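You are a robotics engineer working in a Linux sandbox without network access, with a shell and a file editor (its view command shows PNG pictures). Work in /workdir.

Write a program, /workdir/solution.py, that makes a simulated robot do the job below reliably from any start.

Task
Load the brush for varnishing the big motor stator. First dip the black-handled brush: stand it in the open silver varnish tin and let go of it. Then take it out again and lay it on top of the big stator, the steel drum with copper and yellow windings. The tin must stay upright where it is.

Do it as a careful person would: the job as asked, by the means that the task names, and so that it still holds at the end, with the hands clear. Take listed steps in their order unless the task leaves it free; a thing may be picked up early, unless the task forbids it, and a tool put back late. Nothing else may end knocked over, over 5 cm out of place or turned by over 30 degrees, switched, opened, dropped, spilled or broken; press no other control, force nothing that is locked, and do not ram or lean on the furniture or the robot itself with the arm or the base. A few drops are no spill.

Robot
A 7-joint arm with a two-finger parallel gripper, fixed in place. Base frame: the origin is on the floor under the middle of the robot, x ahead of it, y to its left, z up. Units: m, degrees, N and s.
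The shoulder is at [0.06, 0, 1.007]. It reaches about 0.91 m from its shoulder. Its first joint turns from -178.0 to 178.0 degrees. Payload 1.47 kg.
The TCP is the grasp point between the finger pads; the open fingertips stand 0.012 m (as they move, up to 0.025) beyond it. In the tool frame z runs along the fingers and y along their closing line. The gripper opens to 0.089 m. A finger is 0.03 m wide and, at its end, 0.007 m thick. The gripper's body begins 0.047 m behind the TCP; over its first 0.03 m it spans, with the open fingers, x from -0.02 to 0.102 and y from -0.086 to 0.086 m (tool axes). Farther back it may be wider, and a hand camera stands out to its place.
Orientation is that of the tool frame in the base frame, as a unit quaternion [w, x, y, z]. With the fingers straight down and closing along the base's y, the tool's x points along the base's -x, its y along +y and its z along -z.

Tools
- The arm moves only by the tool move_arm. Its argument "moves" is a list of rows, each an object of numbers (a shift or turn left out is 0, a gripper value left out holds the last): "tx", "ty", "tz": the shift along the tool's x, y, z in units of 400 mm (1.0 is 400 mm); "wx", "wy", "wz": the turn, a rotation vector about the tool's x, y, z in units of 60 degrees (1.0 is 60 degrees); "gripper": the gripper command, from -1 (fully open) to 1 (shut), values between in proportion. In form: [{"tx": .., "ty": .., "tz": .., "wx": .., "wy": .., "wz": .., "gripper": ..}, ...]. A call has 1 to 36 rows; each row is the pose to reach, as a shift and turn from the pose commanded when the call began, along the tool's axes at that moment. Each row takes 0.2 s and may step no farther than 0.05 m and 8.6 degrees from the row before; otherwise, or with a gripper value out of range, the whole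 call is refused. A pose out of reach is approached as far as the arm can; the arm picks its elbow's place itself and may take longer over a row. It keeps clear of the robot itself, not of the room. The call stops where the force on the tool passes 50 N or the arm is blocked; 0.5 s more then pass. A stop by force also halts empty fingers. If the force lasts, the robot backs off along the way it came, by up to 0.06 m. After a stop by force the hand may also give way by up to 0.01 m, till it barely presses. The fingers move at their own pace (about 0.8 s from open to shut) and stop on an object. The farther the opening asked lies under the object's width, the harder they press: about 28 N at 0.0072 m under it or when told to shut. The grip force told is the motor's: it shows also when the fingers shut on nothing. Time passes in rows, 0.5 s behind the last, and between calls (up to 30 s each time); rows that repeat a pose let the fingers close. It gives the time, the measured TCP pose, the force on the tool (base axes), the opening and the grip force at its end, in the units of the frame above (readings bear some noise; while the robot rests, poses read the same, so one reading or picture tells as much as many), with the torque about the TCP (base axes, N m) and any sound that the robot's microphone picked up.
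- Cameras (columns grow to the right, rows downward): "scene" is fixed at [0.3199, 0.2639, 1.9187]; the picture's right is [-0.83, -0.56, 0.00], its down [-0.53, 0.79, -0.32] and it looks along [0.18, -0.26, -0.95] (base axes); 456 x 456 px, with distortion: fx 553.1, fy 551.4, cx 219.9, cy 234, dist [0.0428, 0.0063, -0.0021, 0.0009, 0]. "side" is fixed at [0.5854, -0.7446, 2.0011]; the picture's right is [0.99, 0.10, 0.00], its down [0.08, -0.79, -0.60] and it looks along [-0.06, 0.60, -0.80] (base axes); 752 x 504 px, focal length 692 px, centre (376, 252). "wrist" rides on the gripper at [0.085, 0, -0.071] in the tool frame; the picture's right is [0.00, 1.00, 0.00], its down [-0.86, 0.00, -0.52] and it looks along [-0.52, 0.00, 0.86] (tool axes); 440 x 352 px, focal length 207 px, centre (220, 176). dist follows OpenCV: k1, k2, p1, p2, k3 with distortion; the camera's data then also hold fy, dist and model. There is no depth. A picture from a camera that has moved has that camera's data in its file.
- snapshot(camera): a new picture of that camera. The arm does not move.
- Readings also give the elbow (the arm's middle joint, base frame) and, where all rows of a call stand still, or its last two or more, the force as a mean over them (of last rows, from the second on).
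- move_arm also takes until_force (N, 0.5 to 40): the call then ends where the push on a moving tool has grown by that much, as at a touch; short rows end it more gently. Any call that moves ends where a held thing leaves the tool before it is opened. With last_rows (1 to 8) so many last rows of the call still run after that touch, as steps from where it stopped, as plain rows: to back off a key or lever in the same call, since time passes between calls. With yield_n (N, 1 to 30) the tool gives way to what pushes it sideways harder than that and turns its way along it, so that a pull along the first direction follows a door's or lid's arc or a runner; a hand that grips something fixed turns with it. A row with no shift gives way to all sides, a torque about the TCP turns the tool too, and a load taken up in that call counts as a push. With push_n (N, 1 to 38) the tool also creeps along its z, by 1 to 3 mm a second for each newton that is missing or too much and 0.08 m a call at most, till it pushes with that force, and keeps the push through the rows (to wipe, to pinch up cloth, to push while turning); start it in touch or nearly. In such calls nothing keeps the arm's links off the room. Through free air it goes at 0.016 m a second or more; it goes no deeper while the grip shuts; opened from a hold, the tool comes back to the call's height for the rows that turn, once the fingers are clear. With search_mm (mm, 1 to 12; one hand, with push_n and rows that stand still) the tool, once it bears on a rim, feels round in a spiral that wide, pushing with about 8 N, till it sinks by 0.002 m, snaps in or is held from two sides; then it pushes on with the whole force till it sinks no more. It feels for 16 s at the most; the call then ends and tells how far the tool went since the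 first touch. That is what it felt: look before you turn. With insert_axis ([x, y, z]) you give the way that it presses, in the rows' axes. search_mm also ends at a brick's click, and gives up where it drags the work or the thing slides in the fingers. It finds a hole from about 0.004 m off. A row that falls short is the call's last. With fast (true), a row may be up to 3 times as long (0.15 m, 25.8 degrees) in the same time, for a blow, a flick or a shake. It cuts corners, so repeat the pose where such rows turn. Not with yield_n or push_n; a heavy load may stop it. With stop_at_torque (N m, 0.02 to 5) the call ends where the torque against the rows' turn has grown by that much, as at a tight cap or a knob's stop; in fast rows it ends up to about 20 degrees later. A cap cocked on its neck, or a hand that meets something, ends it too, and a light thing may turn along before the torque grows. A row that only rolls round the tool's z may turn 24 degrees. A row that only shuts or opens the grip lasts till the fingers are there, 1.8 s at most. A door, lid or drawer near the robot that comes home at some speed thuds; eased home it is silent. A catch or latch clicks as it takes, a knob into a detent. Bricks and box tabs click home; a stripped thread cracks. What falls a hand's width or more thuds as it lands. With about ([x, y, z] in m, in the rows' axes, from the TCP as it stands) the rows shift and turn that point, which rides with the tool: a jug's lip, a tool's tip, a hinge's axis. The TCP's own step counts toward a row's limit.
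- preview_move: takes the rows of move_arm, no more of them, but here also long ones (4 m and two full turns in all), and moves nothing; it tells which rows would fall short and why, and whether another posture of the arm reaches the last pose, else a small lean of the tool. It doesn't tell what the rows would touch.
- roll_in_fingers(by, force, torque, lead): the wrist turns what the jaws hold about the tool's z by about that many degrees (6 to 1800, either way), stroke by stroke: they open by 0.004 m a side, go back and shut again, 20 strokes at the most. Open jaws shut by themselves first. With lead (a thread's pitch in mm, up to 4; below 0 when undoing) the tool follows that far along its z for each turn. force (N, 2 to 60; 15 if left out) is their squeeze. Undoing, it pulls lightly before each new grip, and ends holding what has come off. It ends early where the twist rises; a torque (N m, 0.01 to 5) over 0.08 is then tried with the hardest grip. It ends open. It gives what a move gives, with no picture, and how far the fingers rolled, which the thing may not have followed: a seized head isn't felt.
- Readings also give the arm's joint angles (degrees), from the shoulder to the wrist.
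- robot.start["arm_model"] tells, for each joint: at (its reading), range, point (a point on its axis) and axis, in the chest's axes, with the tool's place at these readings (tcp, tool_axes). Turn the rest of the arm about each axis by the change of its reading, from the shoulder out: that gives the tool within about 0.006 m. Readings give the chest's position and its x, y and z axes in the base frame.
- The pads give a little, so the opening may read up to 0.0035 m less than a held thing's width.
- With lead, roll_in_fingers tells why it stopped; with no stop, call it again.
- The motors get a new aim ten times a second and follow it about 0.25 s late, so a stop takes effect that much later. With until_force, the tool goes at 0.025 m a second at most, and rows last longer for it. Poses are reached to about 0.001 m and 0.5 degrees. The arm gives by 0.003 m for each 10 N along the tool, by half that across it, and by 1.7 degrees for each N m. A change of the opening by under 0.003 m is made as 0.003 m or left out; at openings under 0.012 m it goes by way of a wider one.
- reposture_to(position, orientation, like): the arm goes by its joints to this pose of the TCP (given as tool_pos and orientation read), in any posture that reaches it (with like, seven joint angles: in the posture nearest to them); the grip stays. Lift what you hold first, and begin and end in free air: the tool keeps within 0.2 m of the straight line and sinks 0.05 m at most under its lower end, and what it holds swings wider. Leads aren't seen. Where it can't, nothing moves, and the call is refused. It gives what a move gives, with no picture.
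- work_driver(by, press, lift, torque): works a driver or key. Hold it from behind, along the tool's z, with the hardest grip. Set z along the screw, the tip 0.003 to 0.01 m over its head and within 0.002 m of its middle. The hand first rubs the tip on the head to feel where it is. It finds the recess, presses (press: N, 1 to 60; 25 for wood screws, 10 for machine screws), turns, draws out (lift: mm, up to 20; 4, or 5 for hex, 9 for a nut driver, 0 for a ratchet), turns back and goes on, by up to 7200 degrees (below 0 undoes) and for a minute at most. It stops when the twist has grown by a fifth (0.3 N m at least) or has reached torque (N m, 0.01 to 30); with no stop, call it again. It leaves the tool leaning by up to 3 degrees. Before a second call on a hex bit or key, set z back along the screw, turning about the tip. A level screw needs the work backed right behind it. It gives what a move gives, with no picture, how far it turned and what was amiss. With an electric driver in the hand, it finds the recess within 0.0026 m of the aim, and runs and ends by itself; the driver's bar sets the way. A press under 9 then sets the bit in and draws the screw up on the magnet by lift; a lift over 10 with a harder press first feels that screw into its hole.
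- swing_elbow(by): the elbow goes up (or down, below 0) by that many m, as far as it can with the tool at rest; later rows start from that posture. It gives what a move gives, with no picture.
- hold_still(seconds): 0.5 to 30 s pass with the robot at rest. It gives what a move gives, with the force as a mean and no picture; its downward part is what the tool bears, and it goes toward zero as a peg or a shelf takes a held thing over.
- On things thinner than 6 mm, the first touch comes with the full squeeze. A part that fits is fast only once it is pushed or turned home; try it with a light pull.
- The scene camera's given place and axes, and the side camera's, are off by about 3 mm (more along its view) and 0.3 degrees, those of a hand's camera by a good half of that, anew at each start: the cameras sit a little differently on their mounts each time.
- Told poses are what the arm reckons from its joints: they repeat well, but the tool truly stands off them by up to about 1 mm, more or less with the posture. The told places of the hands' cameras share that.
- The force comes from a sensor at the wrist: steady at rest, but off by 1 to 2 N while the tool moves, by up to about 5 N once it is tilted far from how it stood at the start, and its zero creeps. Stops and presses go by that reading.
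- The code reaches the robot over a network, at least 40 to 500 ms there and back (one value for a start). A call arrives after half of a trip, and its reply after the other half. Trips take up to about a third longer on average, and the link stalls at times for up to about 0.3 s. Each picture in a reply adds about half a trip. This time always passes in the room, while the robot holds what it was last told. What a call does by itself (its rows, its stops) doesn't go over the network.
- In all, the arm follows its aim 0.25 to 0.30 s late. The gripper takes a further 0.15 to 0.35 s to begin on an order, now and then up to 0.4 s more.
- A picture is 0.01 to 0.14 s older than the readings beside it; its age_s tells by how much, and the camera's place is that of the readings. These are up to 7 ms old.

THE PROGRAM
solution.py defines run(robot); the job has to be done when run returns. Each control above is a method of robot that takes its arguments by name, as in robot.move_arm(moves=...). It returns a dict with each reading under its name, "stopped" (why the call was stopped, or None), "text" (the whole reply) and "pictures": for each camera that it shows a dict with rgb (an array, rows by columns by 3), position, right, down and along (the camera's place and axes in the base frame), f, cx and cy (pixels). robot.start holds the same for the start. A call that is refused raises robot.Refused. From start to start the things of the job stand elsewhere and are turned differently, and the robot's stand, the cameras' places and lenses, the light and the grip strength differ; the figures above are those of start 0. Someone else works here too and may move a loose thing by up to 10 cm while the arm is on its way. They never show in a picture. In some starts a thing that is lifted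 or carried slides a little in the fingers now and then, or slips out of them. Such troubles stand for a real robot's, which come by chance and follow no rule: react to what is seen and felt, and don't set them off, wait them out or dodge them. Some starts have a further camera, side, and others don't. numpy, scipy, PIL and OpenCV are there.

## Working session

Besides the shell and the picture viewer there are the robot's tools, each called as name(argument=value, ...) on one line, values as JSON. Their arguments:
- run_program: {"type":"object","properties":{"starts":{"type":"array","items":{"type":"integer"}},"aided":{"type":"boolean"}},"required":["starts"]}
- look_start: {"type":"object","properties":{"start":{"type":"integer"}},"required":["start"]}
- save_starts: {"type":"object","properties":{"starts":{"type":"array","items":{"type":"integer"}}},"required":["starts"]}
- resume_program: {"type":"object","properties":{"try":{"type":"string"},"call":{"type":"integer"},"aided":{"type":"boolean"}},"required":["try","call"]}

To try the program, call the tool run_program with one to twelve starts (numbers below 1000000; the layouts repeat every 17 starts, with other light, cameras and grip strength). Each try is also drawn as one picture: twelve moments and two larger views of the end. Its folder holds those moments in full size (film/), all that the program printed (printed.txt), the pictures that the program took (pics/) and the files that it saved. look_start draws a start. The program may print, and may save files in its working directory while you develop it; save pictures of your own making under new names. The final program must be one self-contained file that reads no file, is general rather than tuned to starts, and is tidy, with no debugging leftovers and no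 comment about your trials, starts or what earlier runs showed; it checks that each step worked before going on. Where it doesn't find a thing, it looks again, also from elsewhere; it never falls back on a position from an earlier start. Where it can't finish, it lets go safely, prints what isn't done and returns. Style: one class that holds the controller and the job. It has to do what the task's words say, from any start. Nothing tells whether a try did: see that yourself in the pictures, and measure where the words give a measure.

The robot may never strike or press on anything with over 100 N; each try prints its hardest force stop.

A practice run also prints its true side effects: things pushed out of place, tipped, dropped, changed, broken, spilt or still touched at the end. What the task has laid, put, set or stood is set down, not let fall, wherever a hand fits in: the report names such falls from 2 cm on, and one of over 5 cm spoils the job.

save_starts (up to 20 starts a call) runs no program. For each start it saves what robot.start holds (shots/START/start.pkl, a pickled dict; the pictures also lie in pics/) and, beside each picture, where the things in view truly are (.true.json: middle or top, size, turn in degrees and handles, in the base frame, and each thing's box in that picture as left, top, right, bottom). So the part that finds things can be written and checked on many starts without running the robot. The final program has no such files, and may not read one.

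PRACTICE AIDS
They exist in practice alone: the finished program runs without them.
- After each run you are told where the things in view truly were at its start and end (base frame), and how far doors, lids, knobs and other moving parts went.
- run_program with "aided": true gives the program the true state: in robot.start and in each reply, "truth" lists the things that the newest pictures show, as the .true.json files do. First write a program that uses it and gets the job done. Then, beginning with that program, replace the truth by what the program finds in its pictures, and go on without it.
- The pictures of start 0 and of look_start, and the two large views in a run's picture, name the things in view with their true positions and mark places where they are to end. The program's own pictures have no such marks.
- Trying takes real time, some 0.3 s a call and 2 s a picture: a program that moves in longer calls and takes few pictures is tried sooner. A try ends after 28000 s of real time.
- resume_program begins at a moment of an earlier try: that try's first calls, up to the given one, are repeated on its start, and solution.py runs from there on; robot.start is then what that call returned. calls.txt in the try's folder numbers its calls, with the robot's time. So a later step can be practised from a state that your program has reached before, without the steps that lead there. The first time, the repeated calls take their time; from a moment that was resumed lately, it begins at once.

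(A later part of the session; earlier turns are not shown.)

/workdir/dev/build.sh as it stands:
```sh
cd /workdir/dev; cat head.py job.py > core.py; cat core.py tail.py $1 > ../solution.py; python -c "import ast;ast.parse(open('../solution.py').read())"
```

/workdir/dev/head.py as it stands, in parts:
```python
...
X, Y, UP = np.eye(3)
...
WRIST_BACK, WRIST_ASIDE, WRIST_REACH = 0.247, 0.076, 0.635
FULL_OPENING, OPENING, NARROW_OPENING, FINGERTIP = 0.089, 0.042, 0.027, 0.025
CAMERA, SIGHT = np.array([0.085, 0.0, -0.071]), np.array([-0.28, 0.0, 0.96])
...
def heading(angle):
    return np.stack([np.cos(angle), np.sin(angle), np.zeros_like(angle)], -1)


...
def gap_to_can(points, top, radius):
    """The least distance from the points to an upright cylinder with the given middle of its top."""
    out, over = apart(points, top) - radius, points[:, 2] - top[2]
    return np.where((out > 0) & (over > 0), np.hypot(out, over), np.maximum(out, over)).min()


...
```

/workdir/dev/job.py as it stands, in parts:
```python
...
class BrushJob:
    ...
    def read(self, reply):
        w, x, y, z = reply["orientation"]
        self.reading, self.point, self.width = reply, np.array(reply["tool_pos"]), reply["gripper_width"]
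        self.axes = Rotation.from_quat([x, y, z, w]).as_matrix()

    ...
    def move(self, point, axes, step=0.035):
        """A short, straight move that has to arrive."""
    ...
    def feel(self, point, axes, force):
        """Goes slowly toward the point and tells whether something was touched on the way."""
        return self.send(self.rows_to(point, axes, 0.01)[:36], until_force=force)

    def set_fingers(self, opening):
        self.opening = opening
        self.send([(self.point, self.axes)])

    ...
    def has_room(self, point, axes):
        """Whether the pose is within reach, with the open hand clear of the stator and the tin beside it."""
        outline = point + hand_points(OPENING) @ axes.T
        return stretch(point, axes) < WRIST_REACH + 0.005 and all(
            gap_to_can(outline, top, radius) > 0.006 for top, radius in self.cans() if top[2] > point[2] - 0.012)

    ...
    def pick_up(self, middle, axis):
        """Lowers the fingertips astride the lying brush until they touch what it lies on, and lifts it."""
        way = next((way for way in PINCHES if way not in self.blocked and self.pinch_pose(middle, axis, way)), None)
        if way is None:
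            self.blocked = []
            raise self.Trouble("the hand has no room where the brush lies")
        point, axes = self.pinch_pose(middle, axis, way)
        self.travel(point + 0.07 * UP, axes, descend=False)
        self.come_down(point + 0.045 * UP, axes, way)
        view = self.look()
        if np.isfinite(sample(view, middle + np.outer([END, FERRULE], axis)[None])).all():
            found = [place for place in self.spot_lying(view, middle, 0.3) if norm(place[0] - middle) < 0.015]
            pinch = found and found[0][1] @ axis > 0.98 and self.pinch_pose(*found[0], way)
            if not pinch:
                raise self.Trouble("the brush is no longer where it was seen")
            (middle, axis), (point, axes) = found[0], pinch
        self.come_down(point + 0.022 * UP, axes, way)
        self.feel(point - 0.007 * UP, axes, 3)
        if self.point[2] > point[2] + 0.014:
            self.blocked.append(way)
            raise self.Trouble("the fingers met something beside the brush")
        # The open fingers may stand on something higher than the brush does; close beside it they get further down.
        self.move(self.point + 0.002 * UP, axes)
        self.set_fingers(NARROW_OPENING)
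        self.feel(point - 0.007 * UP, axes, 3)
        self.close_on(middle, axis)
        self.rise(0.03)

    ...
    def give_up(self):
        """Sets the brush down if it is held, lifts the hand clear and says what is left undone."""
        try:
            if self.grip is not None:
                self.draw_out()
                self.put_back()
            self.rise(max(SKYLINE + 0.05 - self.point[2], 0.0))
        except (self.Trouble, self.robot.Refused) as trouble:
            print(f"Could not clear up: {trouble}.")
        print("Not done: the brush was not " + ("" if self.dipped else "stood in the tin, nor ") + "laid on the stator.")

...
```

```bash
cd /workdir/runs; awk '/<drop>/{f=1} f' 018_start17000/log.txt | grep -v "find_lying: 0.[0-2]\|find_lying: $" | cut -c1-175 | head -34; echo;  awk '/<drop>/{f=1} f' 018_start12000/log.txt | grep -v "find_lying: 0.[0-2]\|find_lying: $\|/travel" | cut -c1-175 | head -24
```

```text
PRINT <drop>
64 lay_on_stator/travel move_ t 97.4 p [0.578 0.094 1.173] tilt 0 w 0.0396 ez 1.27 j7 132 | brush [0.807 0.461 0.862] y-150.0 t134 rel [-433.   -4.  310.] est [-56.   0.  15.]
65 lay_on_stator/travel move_ t 99.7 p [0.53 0.03 1.09] tilt 0 w 0.0 ez 1.30 j7 125 | brush [0.809 0.478 0.856] y-151.0 t176 rel [-526.   -6.  237.] est [-56.   0.  15.] 0.2
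PRINT Setback: the brush slipped out of the fingers.
      find_lying: 0.68 [0.817 0.477 0.856] -151 ; 0.31 [0.334 0.593 0.856] 168
67 fetch_brush/confirm_lying/travel move_ t 105.7 p [0.594 0.104 1.097] tilt 8 w 0.0416 ez 1.29 j7 92 | brush [0.809 0.478 0.856] y-151.0 t176 rel [-329. -228.  290.]
68 fetch_brush/confirm_lying/travel move_ t 108.1 p [0.647 0.206 1.103] tilt 16 w 0.0416 ez 1.27 j7 57 | brush [0.809 0.478 0.856] y-151.0 t176 rel [ -70. -236.  317.]
69 fetch_brush/confirm_lying/travel move_ t 110.7 p [0.684 0.326 1.111] tilt 25 w 0.0416 ez 1.24 j7 25 | brush [0.809 0.478 0.856] y-151.0 t176 rel [ 24. -81. 311.]
70 fetch_brush/confirm_lying/travel move_ t 112.5 p [0.693 0.398 1.113] tilt 30 w 0.0416 ez 1.21 j7 8 | brush [0.809 0.478 0.856] y-151.0 t176 rel [ -6.  -5. 293.]
      find_lying: 0.74 [0.81  0.478 0.856] -151 ; 0.16 [0.669 0.391 0.856] 33
72 fetch_brush/pick_up/travel move_ t 116.4 p [0.757 0.449 1.093] tilt 46 w 0.0416 ez 1.17 j7 12 | brush [0.809 0.478 0.856] y-151.0 t176 rel [-128.    4.  208.]
73 fetch_brush/pick_up/feel move_ t 123.9 p [0.758 0.448 0.925] tilt 34 w 0.0416 ez 1.11 j7 12 | brush [0.809 0.478 0.856] y-151.0 t176 rel [11. -2. 90.]
      find_lying: 0.67 [0.81  0.479 0.856] -151 ; 0.22 [0.803 0.475 0.856] -151
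75 fetch_brush/pick_up/feel move_ t 127.1 p [0.757 0.449 0.902] tilt 33 w 0.0416 ez 1.10 j7 11 | brush [0.809 0.478 0.856] y-151.0 t176 rel [26.  0. 71.]
76 fetch_brush/pick_up/feel move_ t 129.1 p [0.757 0.449 0.878] tilt 33 w 0.0421 ez 1.09 j7 13 | brush [0.809 0.478 0.856] y-151.0 t176 rel [38. -0. 51.] STOP stopped in row 3
77 fetch_brush/pick_up move_ t 130.0 p [0.757 0.449 0.88 ] tilt 33 w 0.0416 ez 1.09 j7 12 | brush [0.809 0.478 0.856] y-151.0 t176 rel [37.  0. 52.]
78 fetch_brush/pick_up move_ t 131.2 p [0.757 0.449 0.88 ] tilt 33 w 0.0271 ez 1.09 j7 12 | brush [0.809 0.478 0.856] y-151.0 t176 rel [37.  0. 52.]
79 fetch_brush/pick_up/feel move_ t 132.4 p [0.757 0.449 0.879] tilt 33 w 0.0271 ez 1.09 j7 12 | brush [0.809 0.478 0.856] y-151.0 t176 rel [37.  0. 52.] STOP stopped in row 1
80 fetch_brush/pick_up move_ t 133.6 p [0.757 0.449 0.879] tilt 33 w 0.0271 ez 1.09 j7 12 | brush [0.809 0.478 0.856] y-151.0 t176 rel [37.  0. 51.]
81 fetch_brush/pick_up move_ t 134.5 p [0.757 0.449 0.879] tilt 33 w 0.0271 ez 1.09 j7 12 | brush [0.809 0.478 0.856] y-151.0 t176 rel [37.  0. 51.]
82 fetch_brush/pick_up move_ t 135.5 p [0.757 0.449 0.908] tilt 33 w 0.0271 ez 1.10 j7 11 | brush [0.809 0.478 0.885] y-151.0 t176 rel [37. -0. 52.] est [38.  0. 52.] -33.0
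83 lay_on_stator/travel move_ t 138.1 p [0.743 0.394 1.1  ] tilt 36 w 0.0271 ez 1.19 j7 24 | brush [0.8   0.412 1.079] y-167.0 t172 rel [37. -0. 52.] est [38.  0. 52.] -33.0
84 lay_on_stator/travel move_ t 140.6 p [0.702 0.28  1.138] tilt 22 w 0.0271 ez 1.22 j7 58 | brush [0.749 0.268 1.096] y156.0 t153 rel [37. -0. 52.] est [38.  0. 52.] -33.0
85 lay_on_stator/travel move_ t 143.2 p [0.644 0.179 1.16 ] tilt 10 w 0.0271 ez 1.25 j7 93 | brush [0.66  0.147 1.108] y109.0 t144 rel [37. -0. 52.] est [38.  0. 52.] -33.0
86 lay_on_stator/travel move_ t 145.6 p [0.572 0.098 1.174] tilt 0 w 0.0271 ez 1.28 j7 131 | brush [0.552 0.067 1.122] y58.0 t147 rel [37.  0. 52.] est [38.  0. 52.] -33.0
87 lay_on_stator/travel move_ t 146.6 p [0.574 0.097 1.174] tilt 0 w 0.0271 ez 1.28 j7 130 | brush [0.555 0.065 1.122] y59.0 t147 rel [37. -0. 52.] est [38.  0. 52.] -33.0
      find_round: stator_score [0.5582 0.0751 1.034 ] 0.68
89 lay_on_stator/travel move_ t 148.8 p [0.589 0.126 1.102] tilt 27 w 0.0271 ez 1.22 j7 137 | brush [0.562 0.077 1.073] y59.0 t173 rel [37.  0. 51.] est [38.  0. 52.] -33.0
90 lay_on_stator/feel move_ t 151.4 p [0.589 0.128 1.064] tilt 30 w 0.0271 ez 1.20 j7 137 | brush [0.56  0.078 1.041] y59.0 t179 rel [39. -0. 49.] est [38.  0. 52.] -33.0 STOP
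91 lay_on_stator move_ t 152.2 p [0.589 0.128 1.065] tilt 30 w 0.0271 ez 1.20 j7 137 | brush [0.56  0.078 1.041] y59.0 t179 rel [38. -0. 50.] est [38.  0. 52.] -33.0
92 lay_on_stator move_ t 153.5 p [0.589 0.128 1.065] tilt 30 w 0.0421 ez 1.20 j7 136 | brush [0.56  0.078 1.04 ] y59.0 t176 rel [37. -0. 51.]
93 lay_on_stator move_ t 154.7 p [0.588 0.128 1.105] tilt 26 w 0.0421 ez 1.22 j7 138 | brush [0.56  0.078 1.04 ] y59.0 t176 rel [24.  6. 83.]
94 lies_on_stator/travel move_ t 156.8 p [0.571 0.095 1.175] tilt 0 w 0.0421 ez 1.28 j7 131 | brush [0.56  0.078 1.04 ] y59.0 t176 rel [ 20.   0. 135.]
      find_round: stator_score [0.5606 0.0745 1.034 ] 0.73

PRINT <drop>
PRINT Setback: the brush slipped out of the fingers.
      find_round: tin_score [0.4954 0.2789 0.98  ] 0.77
      find_round: tin_score [0.4933 0.2779 0.98  ] 0.75
      find_standing: 0.42 [0.4947 0.2995 0.971 ] [-0.0085 -0.2071 -0.9783]
      find_lying: 0.63 [0.525 0.342 0.856] 152 ; 0.23 [0.046 0.306 0.856] -120
      find_lying: 0.50 [0.552 0.317 0.986] 152 ; 0.27 [0.419 0.272 0.986] -6
      find_lying: 0.71 [0.518 0.345 0.856] 152 ; 0.20 [0.521 0.359 0.856] 176
43 fetch_brush/pick_up/feel move_ t 79.9 p [0.466 0.374 0.921] tilt 15 w 0.0425 ez 1.27 j7 83 | brush [0.519 0.344 0.856] y152.0 t4 rel [42. -2. 79.]
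45 fetch_brush/pick_up/feel move_ t 81.5 p [0.466 0.374 0.899] tilt 15 w 0.0425 ez 1.27 j7 83 | brush [0.519 0.344 0.856] y152.0 t4 rel [48. -1. 57.]
46 fetch_brush/pick_up/feel move_ t 83.3 p [0.466 0.374 0.879] tilt 15 w 0.0425 ez 1.26 j7 83 | brush [0.519 0.344 0.856] y152.0 t4 rel [53.  0. 38.] STOP stopped in row 3: th
47 fetch_brush/pick_up move_ t 84.0 p [0.466 0.374 0.881] tilt 15 w 0.0425 ez 1.26 j7 82 | brush [0.519 0.344 0.856] y152.0 t4 rel [53.  1. 39.]
48 fetch_brush/pick_up move_ t 85.4 p [0.466 0.374 0.881] tilt 15 w 0.0272 ez 1.26 j7 82 | brush [0.519 0.344 0.856] y152.0 t2 rel [53.  1. 39.]
49 fetch_brush/pick_up/feel move_ t 86.5 p [0.466 0.374 0.879] tilt 15 w 0.0267 ez 1.26 j7 83 | brush [0.519 0.344 0.856] y152.0 t4 rel [53.  1. 38.] STOP stopped in row 2: th
50 fetch_brush/pick_up move_ t 88.2 p [0.466 0.374 0.88 ] tilt 15 w 0.0267 ez 1.26 j7 83 | brush [0.519 0.344 0.856] y152.0 t4 rel [53.  1. 39.]
51 fetch_brush/pick_up move_ t 89.0 p [0.466 0.374 0.88 ] tilt 15 w 0.0267 ez 1.26 j7 83 | brush [0.519 0.344 0.856] y152.0 t4 rel [53.  1. 39.]
52 fetch_brush/pick_up move_ t 90.0 p [0.466 0.374 0.909] tilt 15 w 0.0267 ez 1.27 j7 82 | brush [0.52  0.344 0.885] y152.0 t4 rel [54.  0. 39.] est [51.  0. 38.] -15.0
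57 put_back/feel move_ t 108.5 p [ 0.575 -0.247  0.88 ] tilt 15 w 0.0267 ez 1.27 j7 25 | brush [ 0.611 -0.296  0.857] y127.0 t7 rel [53.  1. 38.] est [51.  0. 38.] -15.0 STOP 
58 put_back move_ t 109.2 p [ 0.575 -0.247  0.88 ] tilt 15 w 0.0267 ez 1.27 j7 25 | brush [ 0.611 -0.297  0.858] y126.0 t7 rel [54.  1. 38.] est [51.  0. 38.] -15.0
59 put_back move_ t 110.4 p [ 0.575 -0.247  0.88 ] tilt 15 w 0.042 ez 1.27 j7 25 | brush [ 0.612 -0.296  0.856] y127.0 t4 rel [53. -0. 40.]
60 put_back move_ t 111.6 p [ 0.575 -0.247  0.921] tilt 15 w 0.042 ez 1.28 j7 27 | brush [ 0.612 -0.296  0.856] y127.0 t4 rel [43. -0. 79.]
      find_lying: 0.31 [0.769 0.13  0.856] -144 ; 0.24 [ 1.019 -0.379  0.856] 79
      find_lying: 0.80 [ 0.614 -0.294  0.856] 127 ; 0.20 [ 0.418 -0.257  0.856] -59
      find_lying: 0.81 [ 0.611 -0.293  0.856] 127 ; 0.26 [ 0.521 -0.272  0.856] 31
```

```bash
cd /workdir/dev && python - <<'E'
h=open('job.py').read()
def rep(a,b):
    global h
    assert a in h,a
    h=h.replace(a,b)
rep('''        # The open fingers may stand on something higher than the brush does; close beside it they get further down.
        self.move(self.point + 0.002 * UP, axes)
        self.set_fingers(NARROW_OPENING)
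        self.feel(point - 0.007 * UP, axes, 3)
''','''        # An open finger may stand on the card under the stator; close beside the brush both get further down.
        aside = 0.0015 * axes[:, 1] * np.sign(axes[:, 1] @ (point - self.stator))
        self.move(self.point + aside + 0.002 * UP, axes)
        self.set_fingers(NARROW_OPENING)
        self.feel(point + aside - 0.007 * UP, axes, 3)
''')
rep("gap_to_can(outline, top, radius) > 0.006","gap_to_can(outline, top, radius) > 0.003")
rep('''        print("Not done: the brush was not " + ("" if self.dipped else "stood in the tin, nor ") + "laid on the stator.")''','''        print("Not done: laying the brush on the stator" + ("." if self.dipped else ", and dipping it before."))''')
open('job.py','w').write(h)
h=open('head.py').read()
rep("0.089, 0.042, 0.027, 0.025","0.089, 0.042, 0.0225, 0.025")
open('head.py','w').write(h)
s=open('inj1.py').read()
s+='''    if sc in(41,42):
        orig=job.confirm_lying
        def confirm(m,a):
            r=orig(m,a)
            if r and not st['done']: st['done']=True; spy.log.append('PRINT <shifted>'); return r[0]+(0.06*r[1] if sc==41 else 0.025*np.cross(UP,r[1])*np.sign(np.cross(UP,r[1])@(r[0]-job.stator))),r[1]
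            return r
        job.confirm_lying=confirm
    if sc in(43,44):
        orig=job.spot_tin
        def spot(view,beyond=0.0):
            r=orig(view,beyond)
            if not st['done'] and not beyond: st['done']=True; spy.log.append('PRINT <tin shifted>'); job.tin=job.tin+(0.035 if sc==43 else 0.09)*heading(1.0)
            return r
        job.spot_tin=spot
'''
open('inj1.py','w').write(s)
E
bash build.sh inj1.py; python -c "
for sc in (20,21,22,30,33,40,41,42,43,44): print(sc,sc*1000%17,end='; ')"
```

```text
20 8; 21 5; 22 2; 30 12; 33 3; 40 16; 41 13; 42 10; 43 7; 44 4; 
```

run_program(starts=[20015,21000,22000,30000,33000,40000,41000,43000], aided=true)

```text
start 20015: the program ran to its end; ended at 257 s after 124 calls; force stops 0; side effects: none; picture: runs/019_start20015/film.png
truly, at the start (base frame, m): varnish brush middle [0.555, -0.227, 0.856], turned -58.0 degrees; large motor stator middle [0.564, 0.009, 0.944], turned -38.0 degrees; varnish tin middle [0.418, 0.248, 0.915], turned -59.0 degrees; wire lacing hook middle [0.27, 0.28, 0.855], turned -149.0 degrees; fibre slot drift middle [0.319, 0.334, 0.853], turned 2.0 degrees; small screwdriver middle [0.206, 0.291, 0.86], turned -133.0 degrees; wooden tamping stick middle [0.2, 0.329, 0.861], turned -127.0 degrees
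truly, at the end (base frame, m): varnish brush middle [0.567, 0.009, 1.04], turned 50.0 degrees; large motor stator middle [0.564, 0.009, 0.944], turned -38.0 degrees; varnish brush bristles middle [0.627, 0.081, 1.041], turned to -0.1 degrees (shut -40.0, open 40.0); cardboard sheet middle [0.586, 0.031, 0.852], turned -52.0 degrees; blue wire offcut middle [0.713, -0.093, 0.855], turned -169.0 degrees; blue wire offcut middle [0.696, -0.119, 0.853], turned 175.0 degrees; blue wire offcut middle [0.703, -0.146, 0.851], turned 137.0 degrees; varnish tin middle [0.418, 0.248, 0.915], turned -59.0 degrees; small red pliers handle middle [0.811, -0.099, 0.855], turned to 0.0 degrees (shut 0.0, open 32.0); steel pin punch middle [0.781, 0.202, 0.855], turned 38.0 degrees; small red pliers middle [0.825, -0.09, 0.855], turned 101.0 degrees; wooden stirring stick middle [0.83, 0.157, 0.854], turned 28.0 degrees; spliced lead middle [0.693, 0.297, 0.853], turned -33.0 degrees; tangled copper wad middle [0.93, 0.027, 0.899], turned -84.0 degrees
truly, parts that move: varnish brush bristles turns from -40 (shut) to 40 (open) degrees: 0.2 at the start, -0.8 to 0.3 on the way, -0.1 at the end; small red pliers handle turns from 0 (shut) to 32 (open) degrees: 0 at the start, 0 to 0 on the way, 0 at the end; combination pliers handle turns from 0 (shut) to 32 (open) degrees: -0 at the start, -0 to -0 on the way, -0 at the end; lighter button slides from 0 (shut) to 4 (open) mm: -0 at the start, -0 to -0 on the way, -0 at the end; diagonal pliers handle turns from 0 (shut) to 32 (open) degrees: 0 at the start, 0 to 0 on the way, 0 at the end

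start 21000: the program ran to its end; ended at 138 s after 91 calls; force stops 0; side effects: none; picture: runs/019_start21000/film.png
truly, at the start (base frame, m): varnish brush middle [0.743, -0.252, 0.856], turned 44.0 degrees; large motor stator middle [0.67, 0.044, 0.944], turned -38.0 degrees
truly, at the end (base frame, m): varnish brush middle [0.668, 0.045, 1.04], turned 53.0 degrees; large motor stator middle [0.67, 0.044, 0.944], turned -38.0 degrees; varnish brush bristles middle [0.724, 0.121, 1.041], turned to -0.1 degrees (shut -40.0, open 40.0); cardboard sheet middle [0.691, 0.066, 0.852], turned -52.0 degrees; blue wire offcut middle [0.818, -0.059, 0.855], turned -169.0 degrees; blue wire offcut middle [0.801, -0.084, 0.853], turned 174.0 degrees; varnish tin middle [0.397, 0.145, 0.915], turned -49.0 degrees; blue wire offcut middle [0.809, -0.111, 0.851], turned 137.0 degrees; small red pliers handle middle [0.917, -0.064, 0.855], turned to 0.0 degrees (shut 0.0, open 32.0); steel pin punch middle [0.887, 0.237, 0.855], turned 38.0 degrees; small red pliers middle [0.931, -0.055, 0.855], turned 101.0 degrees; wooden stirring stick middle [0.936, 0.192, 0.854], turned 28.0 degrees; spliced lead middle [0.799, 0.332, 0.853], turned -33.0 degrees
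truly, parts that move: varnish brush bristles turns from -40 (shut) to 40 (open) degrees: 0.2 at the start, -1.6 to 1.7 on the way, -0.1 at the end; combination pliers handle turns from 0 (shut) to 32 (open) degrees: -0 at the start, -0 to -0 on the way, -0 at the end; small red pliers handle turns from 0 (shut) to 32 (open) degrees: 0 at the start, 0 to 0 on the way, 0 at the end; small steel pliers handle turns from 0 (shut) to 32 (open) degrees: -0 at the start, -0 to -0 on the way, -0 at the end; diagonal pliers handle turns from 0 (shut) to 32 (open) degrees: 0 at the start, 0 to 0 on the way, 0 at the end; lighter button slides from 0 (shut) to 4 (open) mm: -0 at the start, -0 to -0 on the way, -0 at the end

start 22000: the program ran to its end; ended at 197 s after 116 calls; force stops 0; side effects: none; picture: runs/019_start22000/film.png
truly, at the start (base frame, m): varnish brush middle [0.606, -0.252, 0.856], turned 47.0 degrees; large motor stator middle [0.528, 0.044, 0.944], turned -38.0 degrees; varnish tin middle [0.284, 0.163, 0.915], turned 128.0 degrees
truly, at the end (base frame, m): varnish brush middle [0.528, 0.042, 1.04], turned 54.0 degrees; large motor stator middle [0.528, 0.044, 0.944], turned -38.0 degrees; varnish brush bristles middle [0.583, 0.118, 1.04], turned to -0.2 degrees (shut -40.0, open 40.0); cardboard sheet middle [0.55, 0.066, 0.852], turned -52.0 degrees; blue wire offcut middle [0.676, -0.058, 0.855], turned -169.0 degrees; blue wire offcut middle [0.66, -0.084, 0.853], turned 175.0 degrees; varnish tin middle [0.284, 0.163, 0.915], turned 128.0 degrees; blue wire offcut middle [0.668, -0.11, 0.851], turned 137.0 degrees; small red pliers handle middle [0.776, -0.064, 0.855], turned to 0.0 degrees (shut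 0.0, open 32.0); steel pin punch middle [0.746, 0.238, 0.855], turned 38.0 degrees; small red pliers middle [0.79, -0.055, 0.855], turned 101.0 degrees; wooden stirring stick middle [0.795, 0.192, 0.854], turned 28.0 degrees; spliced lead middle [0.658, 0.333, 0.853], turned -33.0 degrees; tangled copper wad middle [0.895, 0.063, 0.899], turned -84.0 degrees
truly, parts that move: varnish brush bristles turns from -40 (shut) to 40 (open) degrees: 0.2 at the start, -0.6 to 0.3 on the way, -0.2 at the end; combination pliers handle turns from 0 (shut) to 32 (open) degrees: -0 at the start, -0 to -0 on the way, -0 at the end; small red pliers handle turns from 0 (shut) to 32 (open) degrees: 0 at the start, 0 to 0 on the way, 0 at the end; small steel pliers handle turns from 0 (shut) to 32 (open) degrees: -0 at the start, -0 to -0 on the way, -0 at the end; diagonal pliers handle turns from 0 (shut) to 32 (open) degrees: 0 at the start, 0 to 0 on the way, 0 at the end; lighter button slides from 0 (shut) to 4 (open) mm: -0 at the start, -0 to -0 on the way, -0 at the end

start 30000: the program ran to its end; ended at 94 s after 67 calls; force stops 0; side effects: none; picture: runs/019_start30000/film.png
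truly, at the start (base frame, m): varnish brush middle [0.268, -0.56, 0.856], turned 82.0 degrees; large motor stator middle [0.454, -0.443, 0.944], turned -84.0 degrees; varnish tin middle [0.506, -0.182, 0.915], turned -7.0 degrees; wire lacing hook middle [0.439, -0.043, 0.855], turned 166.0 degrees; small screwdriver middle [0.402, 0.01, 0.86], turned -178.0 degrees; fibre slot drift middle [0.512, -0.04, 0.853], turned -43.0 degrees; wooden tamping stick middle [0.424, 0.041, 0.861], turned -172.0 degrees; gas lighter middle [0.423, 0.082, 0.855], turned -178.0 degrees; lacing twine roll middle [0.569, 0.119, 0.877], turned -116.0 degrees; wooden dowel middle [0.675, 0.09, 0.863], turned -60.0 degrees; diagonal pliers middle [0.346, 0.18, 0.857], turned 16.0 degrees
truly, at the end (base frame, m): varnish brush middle [0.451, -0.442, 1.04], turned 5.0 degrees; large motor stator middle [0.454, -0.443, 0.944], turned -84.0 degrees; varnish brush bristles middle [0.545, -0.433, 1.04], turned to 0.2 degrees (shut -40.0, open 40.0); cardboard sheet middle [0.485, -0.442, 0.852], turned -97.0 degrees; varnish tin middle [0.506, -0.182, 0.915], turned -7.0 degrees; small red pliers handle middle [0.553, -0.694, 0.855], turned to 0.0 degrees (shut 0.0, open 32.0); steel pin punch middle [0.745, -0.46, 0.855], turned -7.0 degrees; small red pliers middle [0.569, -0.697, 0.855], turned 56.0 degrees; wooden stirring stick middle [0.747, -0.527, 0.854], turned -17.0 degrees; spliced lead middle [0.75, -0.33, 0.853], turned -78.0 degrees
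truly, parts that move: varnish brush bristles turns from -40 (shut) to 40 (open) degrees: 0.2 at the start, -1 to 0.3 on the way, 0.2 at the end; small red pliers handle turns from 0 (shut) to 32 (open) degrees: 0 at the start, 0 to 0 on the way, 0 at the end; combination pliers handle turns from 0 (shut) to 32 (open) degrees: -0 at the start, -0 to -0 on the way, -0 at the end; lighter button slides from 0 (shut) to 4 (open) mm: -0 at the start, -0 to -0 on the way, -0 at the end

start 33000: the program ran to its end; ended at 161 s after 99 calls; force stops 0; side effects: none; picture: runs/019_start33000/film.png
truly, at the start (base frame, m): varnish brush middle [0.651, -0.192, 0.856], turned 119.0 degrees; large motor stator middle [0.634, 0.079, 0.944], turned -38.0 degrees; varnish brush bristles middle [0.606, -0.11, 0.856], turned to 0.2 degrees (shut -40.0, open 40.0)
truly, at the end (base frame, m): varnish brush middle [0.633, 0.079, 1.04], turned 57.0 degrees; varnish tin top [0.332, 0.167, 0.854], turned 98.0 degrees; large motor stator middle [0.634, 0.079, 0.944], turned -38.0 degrees; varnish brush bristles middle [0.684, 0.158, 1.041], turned to -0.1 degrees (shut -40.0, open 40.0); cardboard sheet middle [0.656, 0.102, 0.852], turned -52.0 degrees; blue wire offcut middle [0.782, -0.023, 0.855], turned -169.0 degrees; blue wire offcut middle [0.766, -0.049, 0.853], turned 175.0 degrees; blue wire offcut middle [0.774, -0.075, 0.851], turned 137.0 degrees; varnish tin middle [0.332, 0.167, 0.915], turned 98.0 degrees; small red pliers handle middle [0.882, -0.029, 0.855], turned to 0.0 degrees (shut 0.0, open 32.0); steel pin punch middle [0.852, 0.273, 0.855], turned 38.0 degrees; small red pliers middle [0.896, -0.019, 0.855], turned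 101.0 degrees; wooden stirring stick middle [0.901, 0.227, 0.854], turned 28.0 degrees; spliced lead middle [0.764, 0.368, 0.853], turned -33.0 degrees
truly, parts that move: varnish brush bristles turns from -40 (shut) to 40 (open) degrees: 0.2 at the start, -1.1 to 0.3 on the way, -0.1 at the end; combination pliers handle turns from 0 (shut) to 32 (open) degrees: -0 at the start, -0 to -0 on the way, -0 at the end; small red pliers handle turns from 0 (shut) to 32 (open) degrees: 0 at the start, 0 to 0 on the way, 0 at the end; small steel pliers handle turns from 0 (shut) to 32 (open) degrees: -0 at the start, -0 to -0 on the way, -0 at the end; diagonal pliers handle turns from 0 (shut) to 32 (open) degrees: 0 at the start, 0 to 0 on the way, 0 at the end; lighter button slides from 0 (shut) to 4 (open) mm: -0 at the start, -0 to -0 on the way, -0 at the end

start 40000: the program ran to its end; ended at 80 s after 49 calls; force stops 0; side effects: none; picture: runs/019_start40000/film.png
truly, at the start (base frame, m): varnish brush middle [0.659, -0.211, 0.856], turned 39.0 degrees; large motor stator middle [0.599, 0.044, 0.944], turned -38.0 degrees; varnish tin middle [0.366, 0.182, 0.915], turned 103.0 degrees; wire lacing hook middle [0.305, 0.315, 0.855], turned -149.0 degrees; small screwdriver middle [0.242, 0.327, 0.86], turned -133.0 degrees; wooden tamping stick middle [0.235, 0.365, 0.861], turned -127.0 degrees; fibre slot drift middle [0.355, 0.369, 0.853], turned 2.0 degrees; lighter button middle [0.185, 0.361, 0.855], slid to -0.0 (shut 0.0, open 0.004); gas lighter middle [0.206, 0.392, 0.855], turned -133.0 degrees; lacing twine roll middle [0.283, 0.522, 0.877], turned -71.0 degrees; diagonal pliers middle [0.082, 0.407, 0.857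], turned 61.0 degrees
truly, at the end (base frame, m): varnish brush middle [0.655, -0.213, 0.856], turned 41.0 degrees; large motor stator middle [0.599, 0.044, 0.944], turned -38.0 degrees; varnish brush bristles middle [0.726, -0.152, 0.856], turned to 0.3 degrees (shut -40.0, open 40.0); blue wire offcut middle [0.739, -0.111, 0.851], turned 137.0 degrees; blue wire offcut middle [0.731, -0.085, 0.853], turned 175.0 degrees; combination pliers middle [0.831, -0.239, 0.857], turned -13.0 degrees; combination pliers handle middle [0.825, -0.269, 0.857], turned to -0.0 degrees (shut 0.0, open 32.0); slot closing strip middle [0.798, -0.358, 0.851], turned -19.0 degrees; thin sleeving offcut middle [0.817, -0.313, 0.851], turned -147.0 degrees; blue wire offcut middle [0.747, -0.059, 0.855], turned -169.0 degrees; short white sleeving middle [0.865, -0.35, 0.853]; small red pliers handle middle [0.847, -0.064, 0.855], turned to 0.0 degrees (shut 0.0, open 32.0); blue lead wire middle [0.912, -0.247, 0.852]; small red pliers middle [0.86, -0.055, 0.855], turned 101.0 degrees; cardboard sheet middle [0.621, 0.066, 0.852], turned -52.0 degrees; small steel pliers middle [0.927, -0.346, 0.852], turned 95.0 degrees
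truly, parts that move: lighter button slides from 0 (shut) to 4 (open) mm: -0 at the start, -0 to -0 on the way, -0 at the end; varnish brush bristles turns from -40 (shut) to 40 (open) degrees: 0.2 at the start, 0.1 to 0.3 on the way, 0.3 at the end; small red pliers handle turns from 0 (shut) to 32 (open) degrees: 0 at the start, 0 to 0 on the way, 0 at the end; combination pliers handle turns from 0 (shut) to 32 (open) degrees: -0 at the start, -0 to -0 on the way, -0 at the end

start 41000: the program ran to its end; ended at 154 s after 95 calls; force stops 0; side effects: none; picture: runs/019_start41000/film.png
truly, at the start (base frame, m): varnish brush middle [0.507, -0.13, 0.856], turned -52.0 degrees; varnish tin top [0.351, 0.162, 0.854], turned -134.0 degrees; large motor stator middle [0.599, 0.044, 0.944], turned -38.0 degrees; varnish brush bristles middle [0.564, -0.205, 0.856], turned to 0.2 degrees (shut -40.0, open 40.0)
truly, at the end (base frame, m): varnish brush middle [0.598, 0.043, 1.04], turned 54.0 degrees; large motor stator middle [0.599, 0.044, 0.944], turned -38.0 degrees; varnish brush bristles middle [0.653, 0.118, 1.04], turned to 0.2 degrees (shut -40.0, open 40.0); cardboard sheet middle [0.621, 0.066, 0.852], turned -52.0 degrees; blue wire offcut middle [0.747, -0.059, 0.855], turned -169.0 degrees; blue wire offcut middle [0.731, -0.084, 0.853], turned 174.0 degrees; varnish tin middle [0.351, 0.162, 0.915], turned -134.0 degrees; blue wire offcut middle [0.739, -0.111, 0.851], turned 137.0 degrees; small red pliers handle middle [0.847, -0.064, 0.855], turned to 0.0 degrees (shut 0.0, open 32.0); steel pin punch middle [0.816, 0.237, 0.855], turned 38.0 degrees; small red pliers middle [0.86, -0.055, 0.855], turned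 101.0 degrees; wooden stirring stick middle [0.865, 0.192, 0.854], turned 28.0 degrees; spliced lead middle [0.728, 0.332, 0.853], turned -33.0 degrees; tangled copper wad middle [0.966, 0.062, 0.899], turned -84.0 degrees
truly, parts that move: varnish brush bristles turns from -40 (shut) to 40 (open) degrees: 0.2 at the start, -1.2 to 0.2 on the way, 0.2 at the end; combination pliers handle turns from 0 (shut) to 32 (open) degrees: -0 at the start, -0 to -0 on the way, -0 at the end; small red pliers handle turns from 0 (shut) to 32 (open) degrees: 0 at the start, 0 to 0 on the way, 0 at the end; diagonal pliers handle turns from 0 (shut) to 32 (open) degrees: 0 at the start, 0 to 0 on the way, 0 at the end; lighter button slides from 0 (shut) to 4 (open) mm: -0 at the start, -0 to -0 on the way, -0 at the end

start 43000: the program ran to its end; ended at 98 s after 77 calls; force stops 0; side effects: none; picture: runs/019_start43000/film.png
truly, at the start (base frame, m): varnish brush middle [0.679, -0.18, 0.856], turned 35.0 degrees; varnish tin top [0.433, 0.255, 0.854], turned -61.0 degrees; large motor stator middle [0.634, 0.079, 0.944], turned -38.0 degrees
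truly, at the end (base frame, m): varnish brush middle [0.637, 0.08, 1.04], turned 58.0 degrees; large motor stator middle [0.634, 0.079, 0.944], turned -38.0 degrees; varnish brush bristles middle [0.687, 0.159, 1.041], turned to -0.1 degrees (shut -40.0, open 40.0); cardboard sheet middle [0.656, 0.102, 0.852], turned -52.0 degrees; blue wire offcut middle [0.782, -0.023, 0.855], turned -169.0 degrees; varnish tin middle [0.433, 0.255, 0.915], turned -61.0 degrees; blue wire offcut middle [0.766, -0.049, 0.853], turned 175.0 degrees; blue wire offcut middle [0.774, -0.075, 0.851], turned 137.0 degrees; small red pliers handle middle [0.882, -0.029, 0.855], turned to 0.0 degrees (shut 0.0, open 32.0); steel pin punch middle [0.852, 0.273, 0.855], turned 38.0 degrees; small red pliers middle [0.896, -0.019, 0.855], turned 101.0 degrees; wooden stirring stick middle [0.901, 0.227, 0.854], turned 28.0 degrees; spliced lead middle [0.764, 0.368, 0.853], turned -33.0 degrees
truly, parts that move: varnish brush bristles turns from -40 (shut) to 40 (open) degrees: 0.2 at the start, -0.7 to 0.3 on the way, -0.1 at the end; combination pliers handle turns from 0 (shut) to 32 (open) degrees: -0 at the start, -0 to -0 on the way, -0 at the end; small red pliers handle turns from 0 (shut) to 32 (open) degrees: 0 at the start, 0 to 0 on the way, 0 at the end; diagonal pliers handle turns from 0 (shut) to 32 (open) degrees: 0 at the start, 0 to 0 on the way, 0 at the end; lighter button slides from 0 (shut) to 4 (open) mm: -0 at the start, -0 to -0 on the way, -0 at the end
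```

```bash
cd /workdir/dev && python ls.py 019 | sed "s/\['stand_in_tin', 'travel'\] //g; s/\['lay_on_stator', 'travel'\] //g" | cut -c1-600
```

```text
019_start20015 t256.2 ez1.11 SC20 L6; hold[-48   0  19]; <loosen>; #21 SLIDE[-33 -15 231]; #22 SLIDE[-133  117  232]; Setback: the brush slipped out of the fingers.; hold[-43   1 -21]; hold[-48   1  19]; hold[-61  -1  13]; Done
019_start21000 t137.4 ez1.1 SC21 L5; hold[-51   0  18]; <loosen>; #34 ['stand_in_tin', 'feel'] SLIDE[-200    4   49]; #35 ['stand_in_tin', 'feel'] SLIDE[-54   6  23]; Setback: the brush slipped out of the fingers.; hold[-57  -1  16]; hold[-58  -1  17]; Done
019_start22000 t197.2 ez1.1 SC22 L2; hold[-51   1  19]; hold[-60  -1  14]; <loosen>; #61 heard': 'thud'}; #61 SLIDE[-362   38  313]; #62 SLIDE[-453   50  206]; Setback: the brush slipped out of the fingers.; hold[-57  -1  -6]; Done
019_start30000 t93.8 ez1.2 SC30 L12; hold[-52  -1  19]; hold[-57  -1  14]; Done
019_start33000 t160.8 ez1.19 SC33 L3; hold[-57   0  23]; hold[-51   0  18]; hold[-57   0  16]; Done
019_start40000 t80.2 ez1.21 SC40 L16; hold[-48   0  20]; Setback: test.; Setback: test.; Setback: test.; Setback: test.; Setback: test.; Not done: laying the brush on the stator, and dipping 
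019_start41000 t154.2 ez1.25 SC41 L13; <shifted>; Setback: the brush is no longer where it was seen.; hold[-51   0  19]; hold[-55   1  16]; Done
019_start43000 t98.3 ez1.22 SC43 L7; hold[-51   1  19]; <tin shifted>; Setback: the tin has been moved.; hold[-60  -1  14]; Done
```

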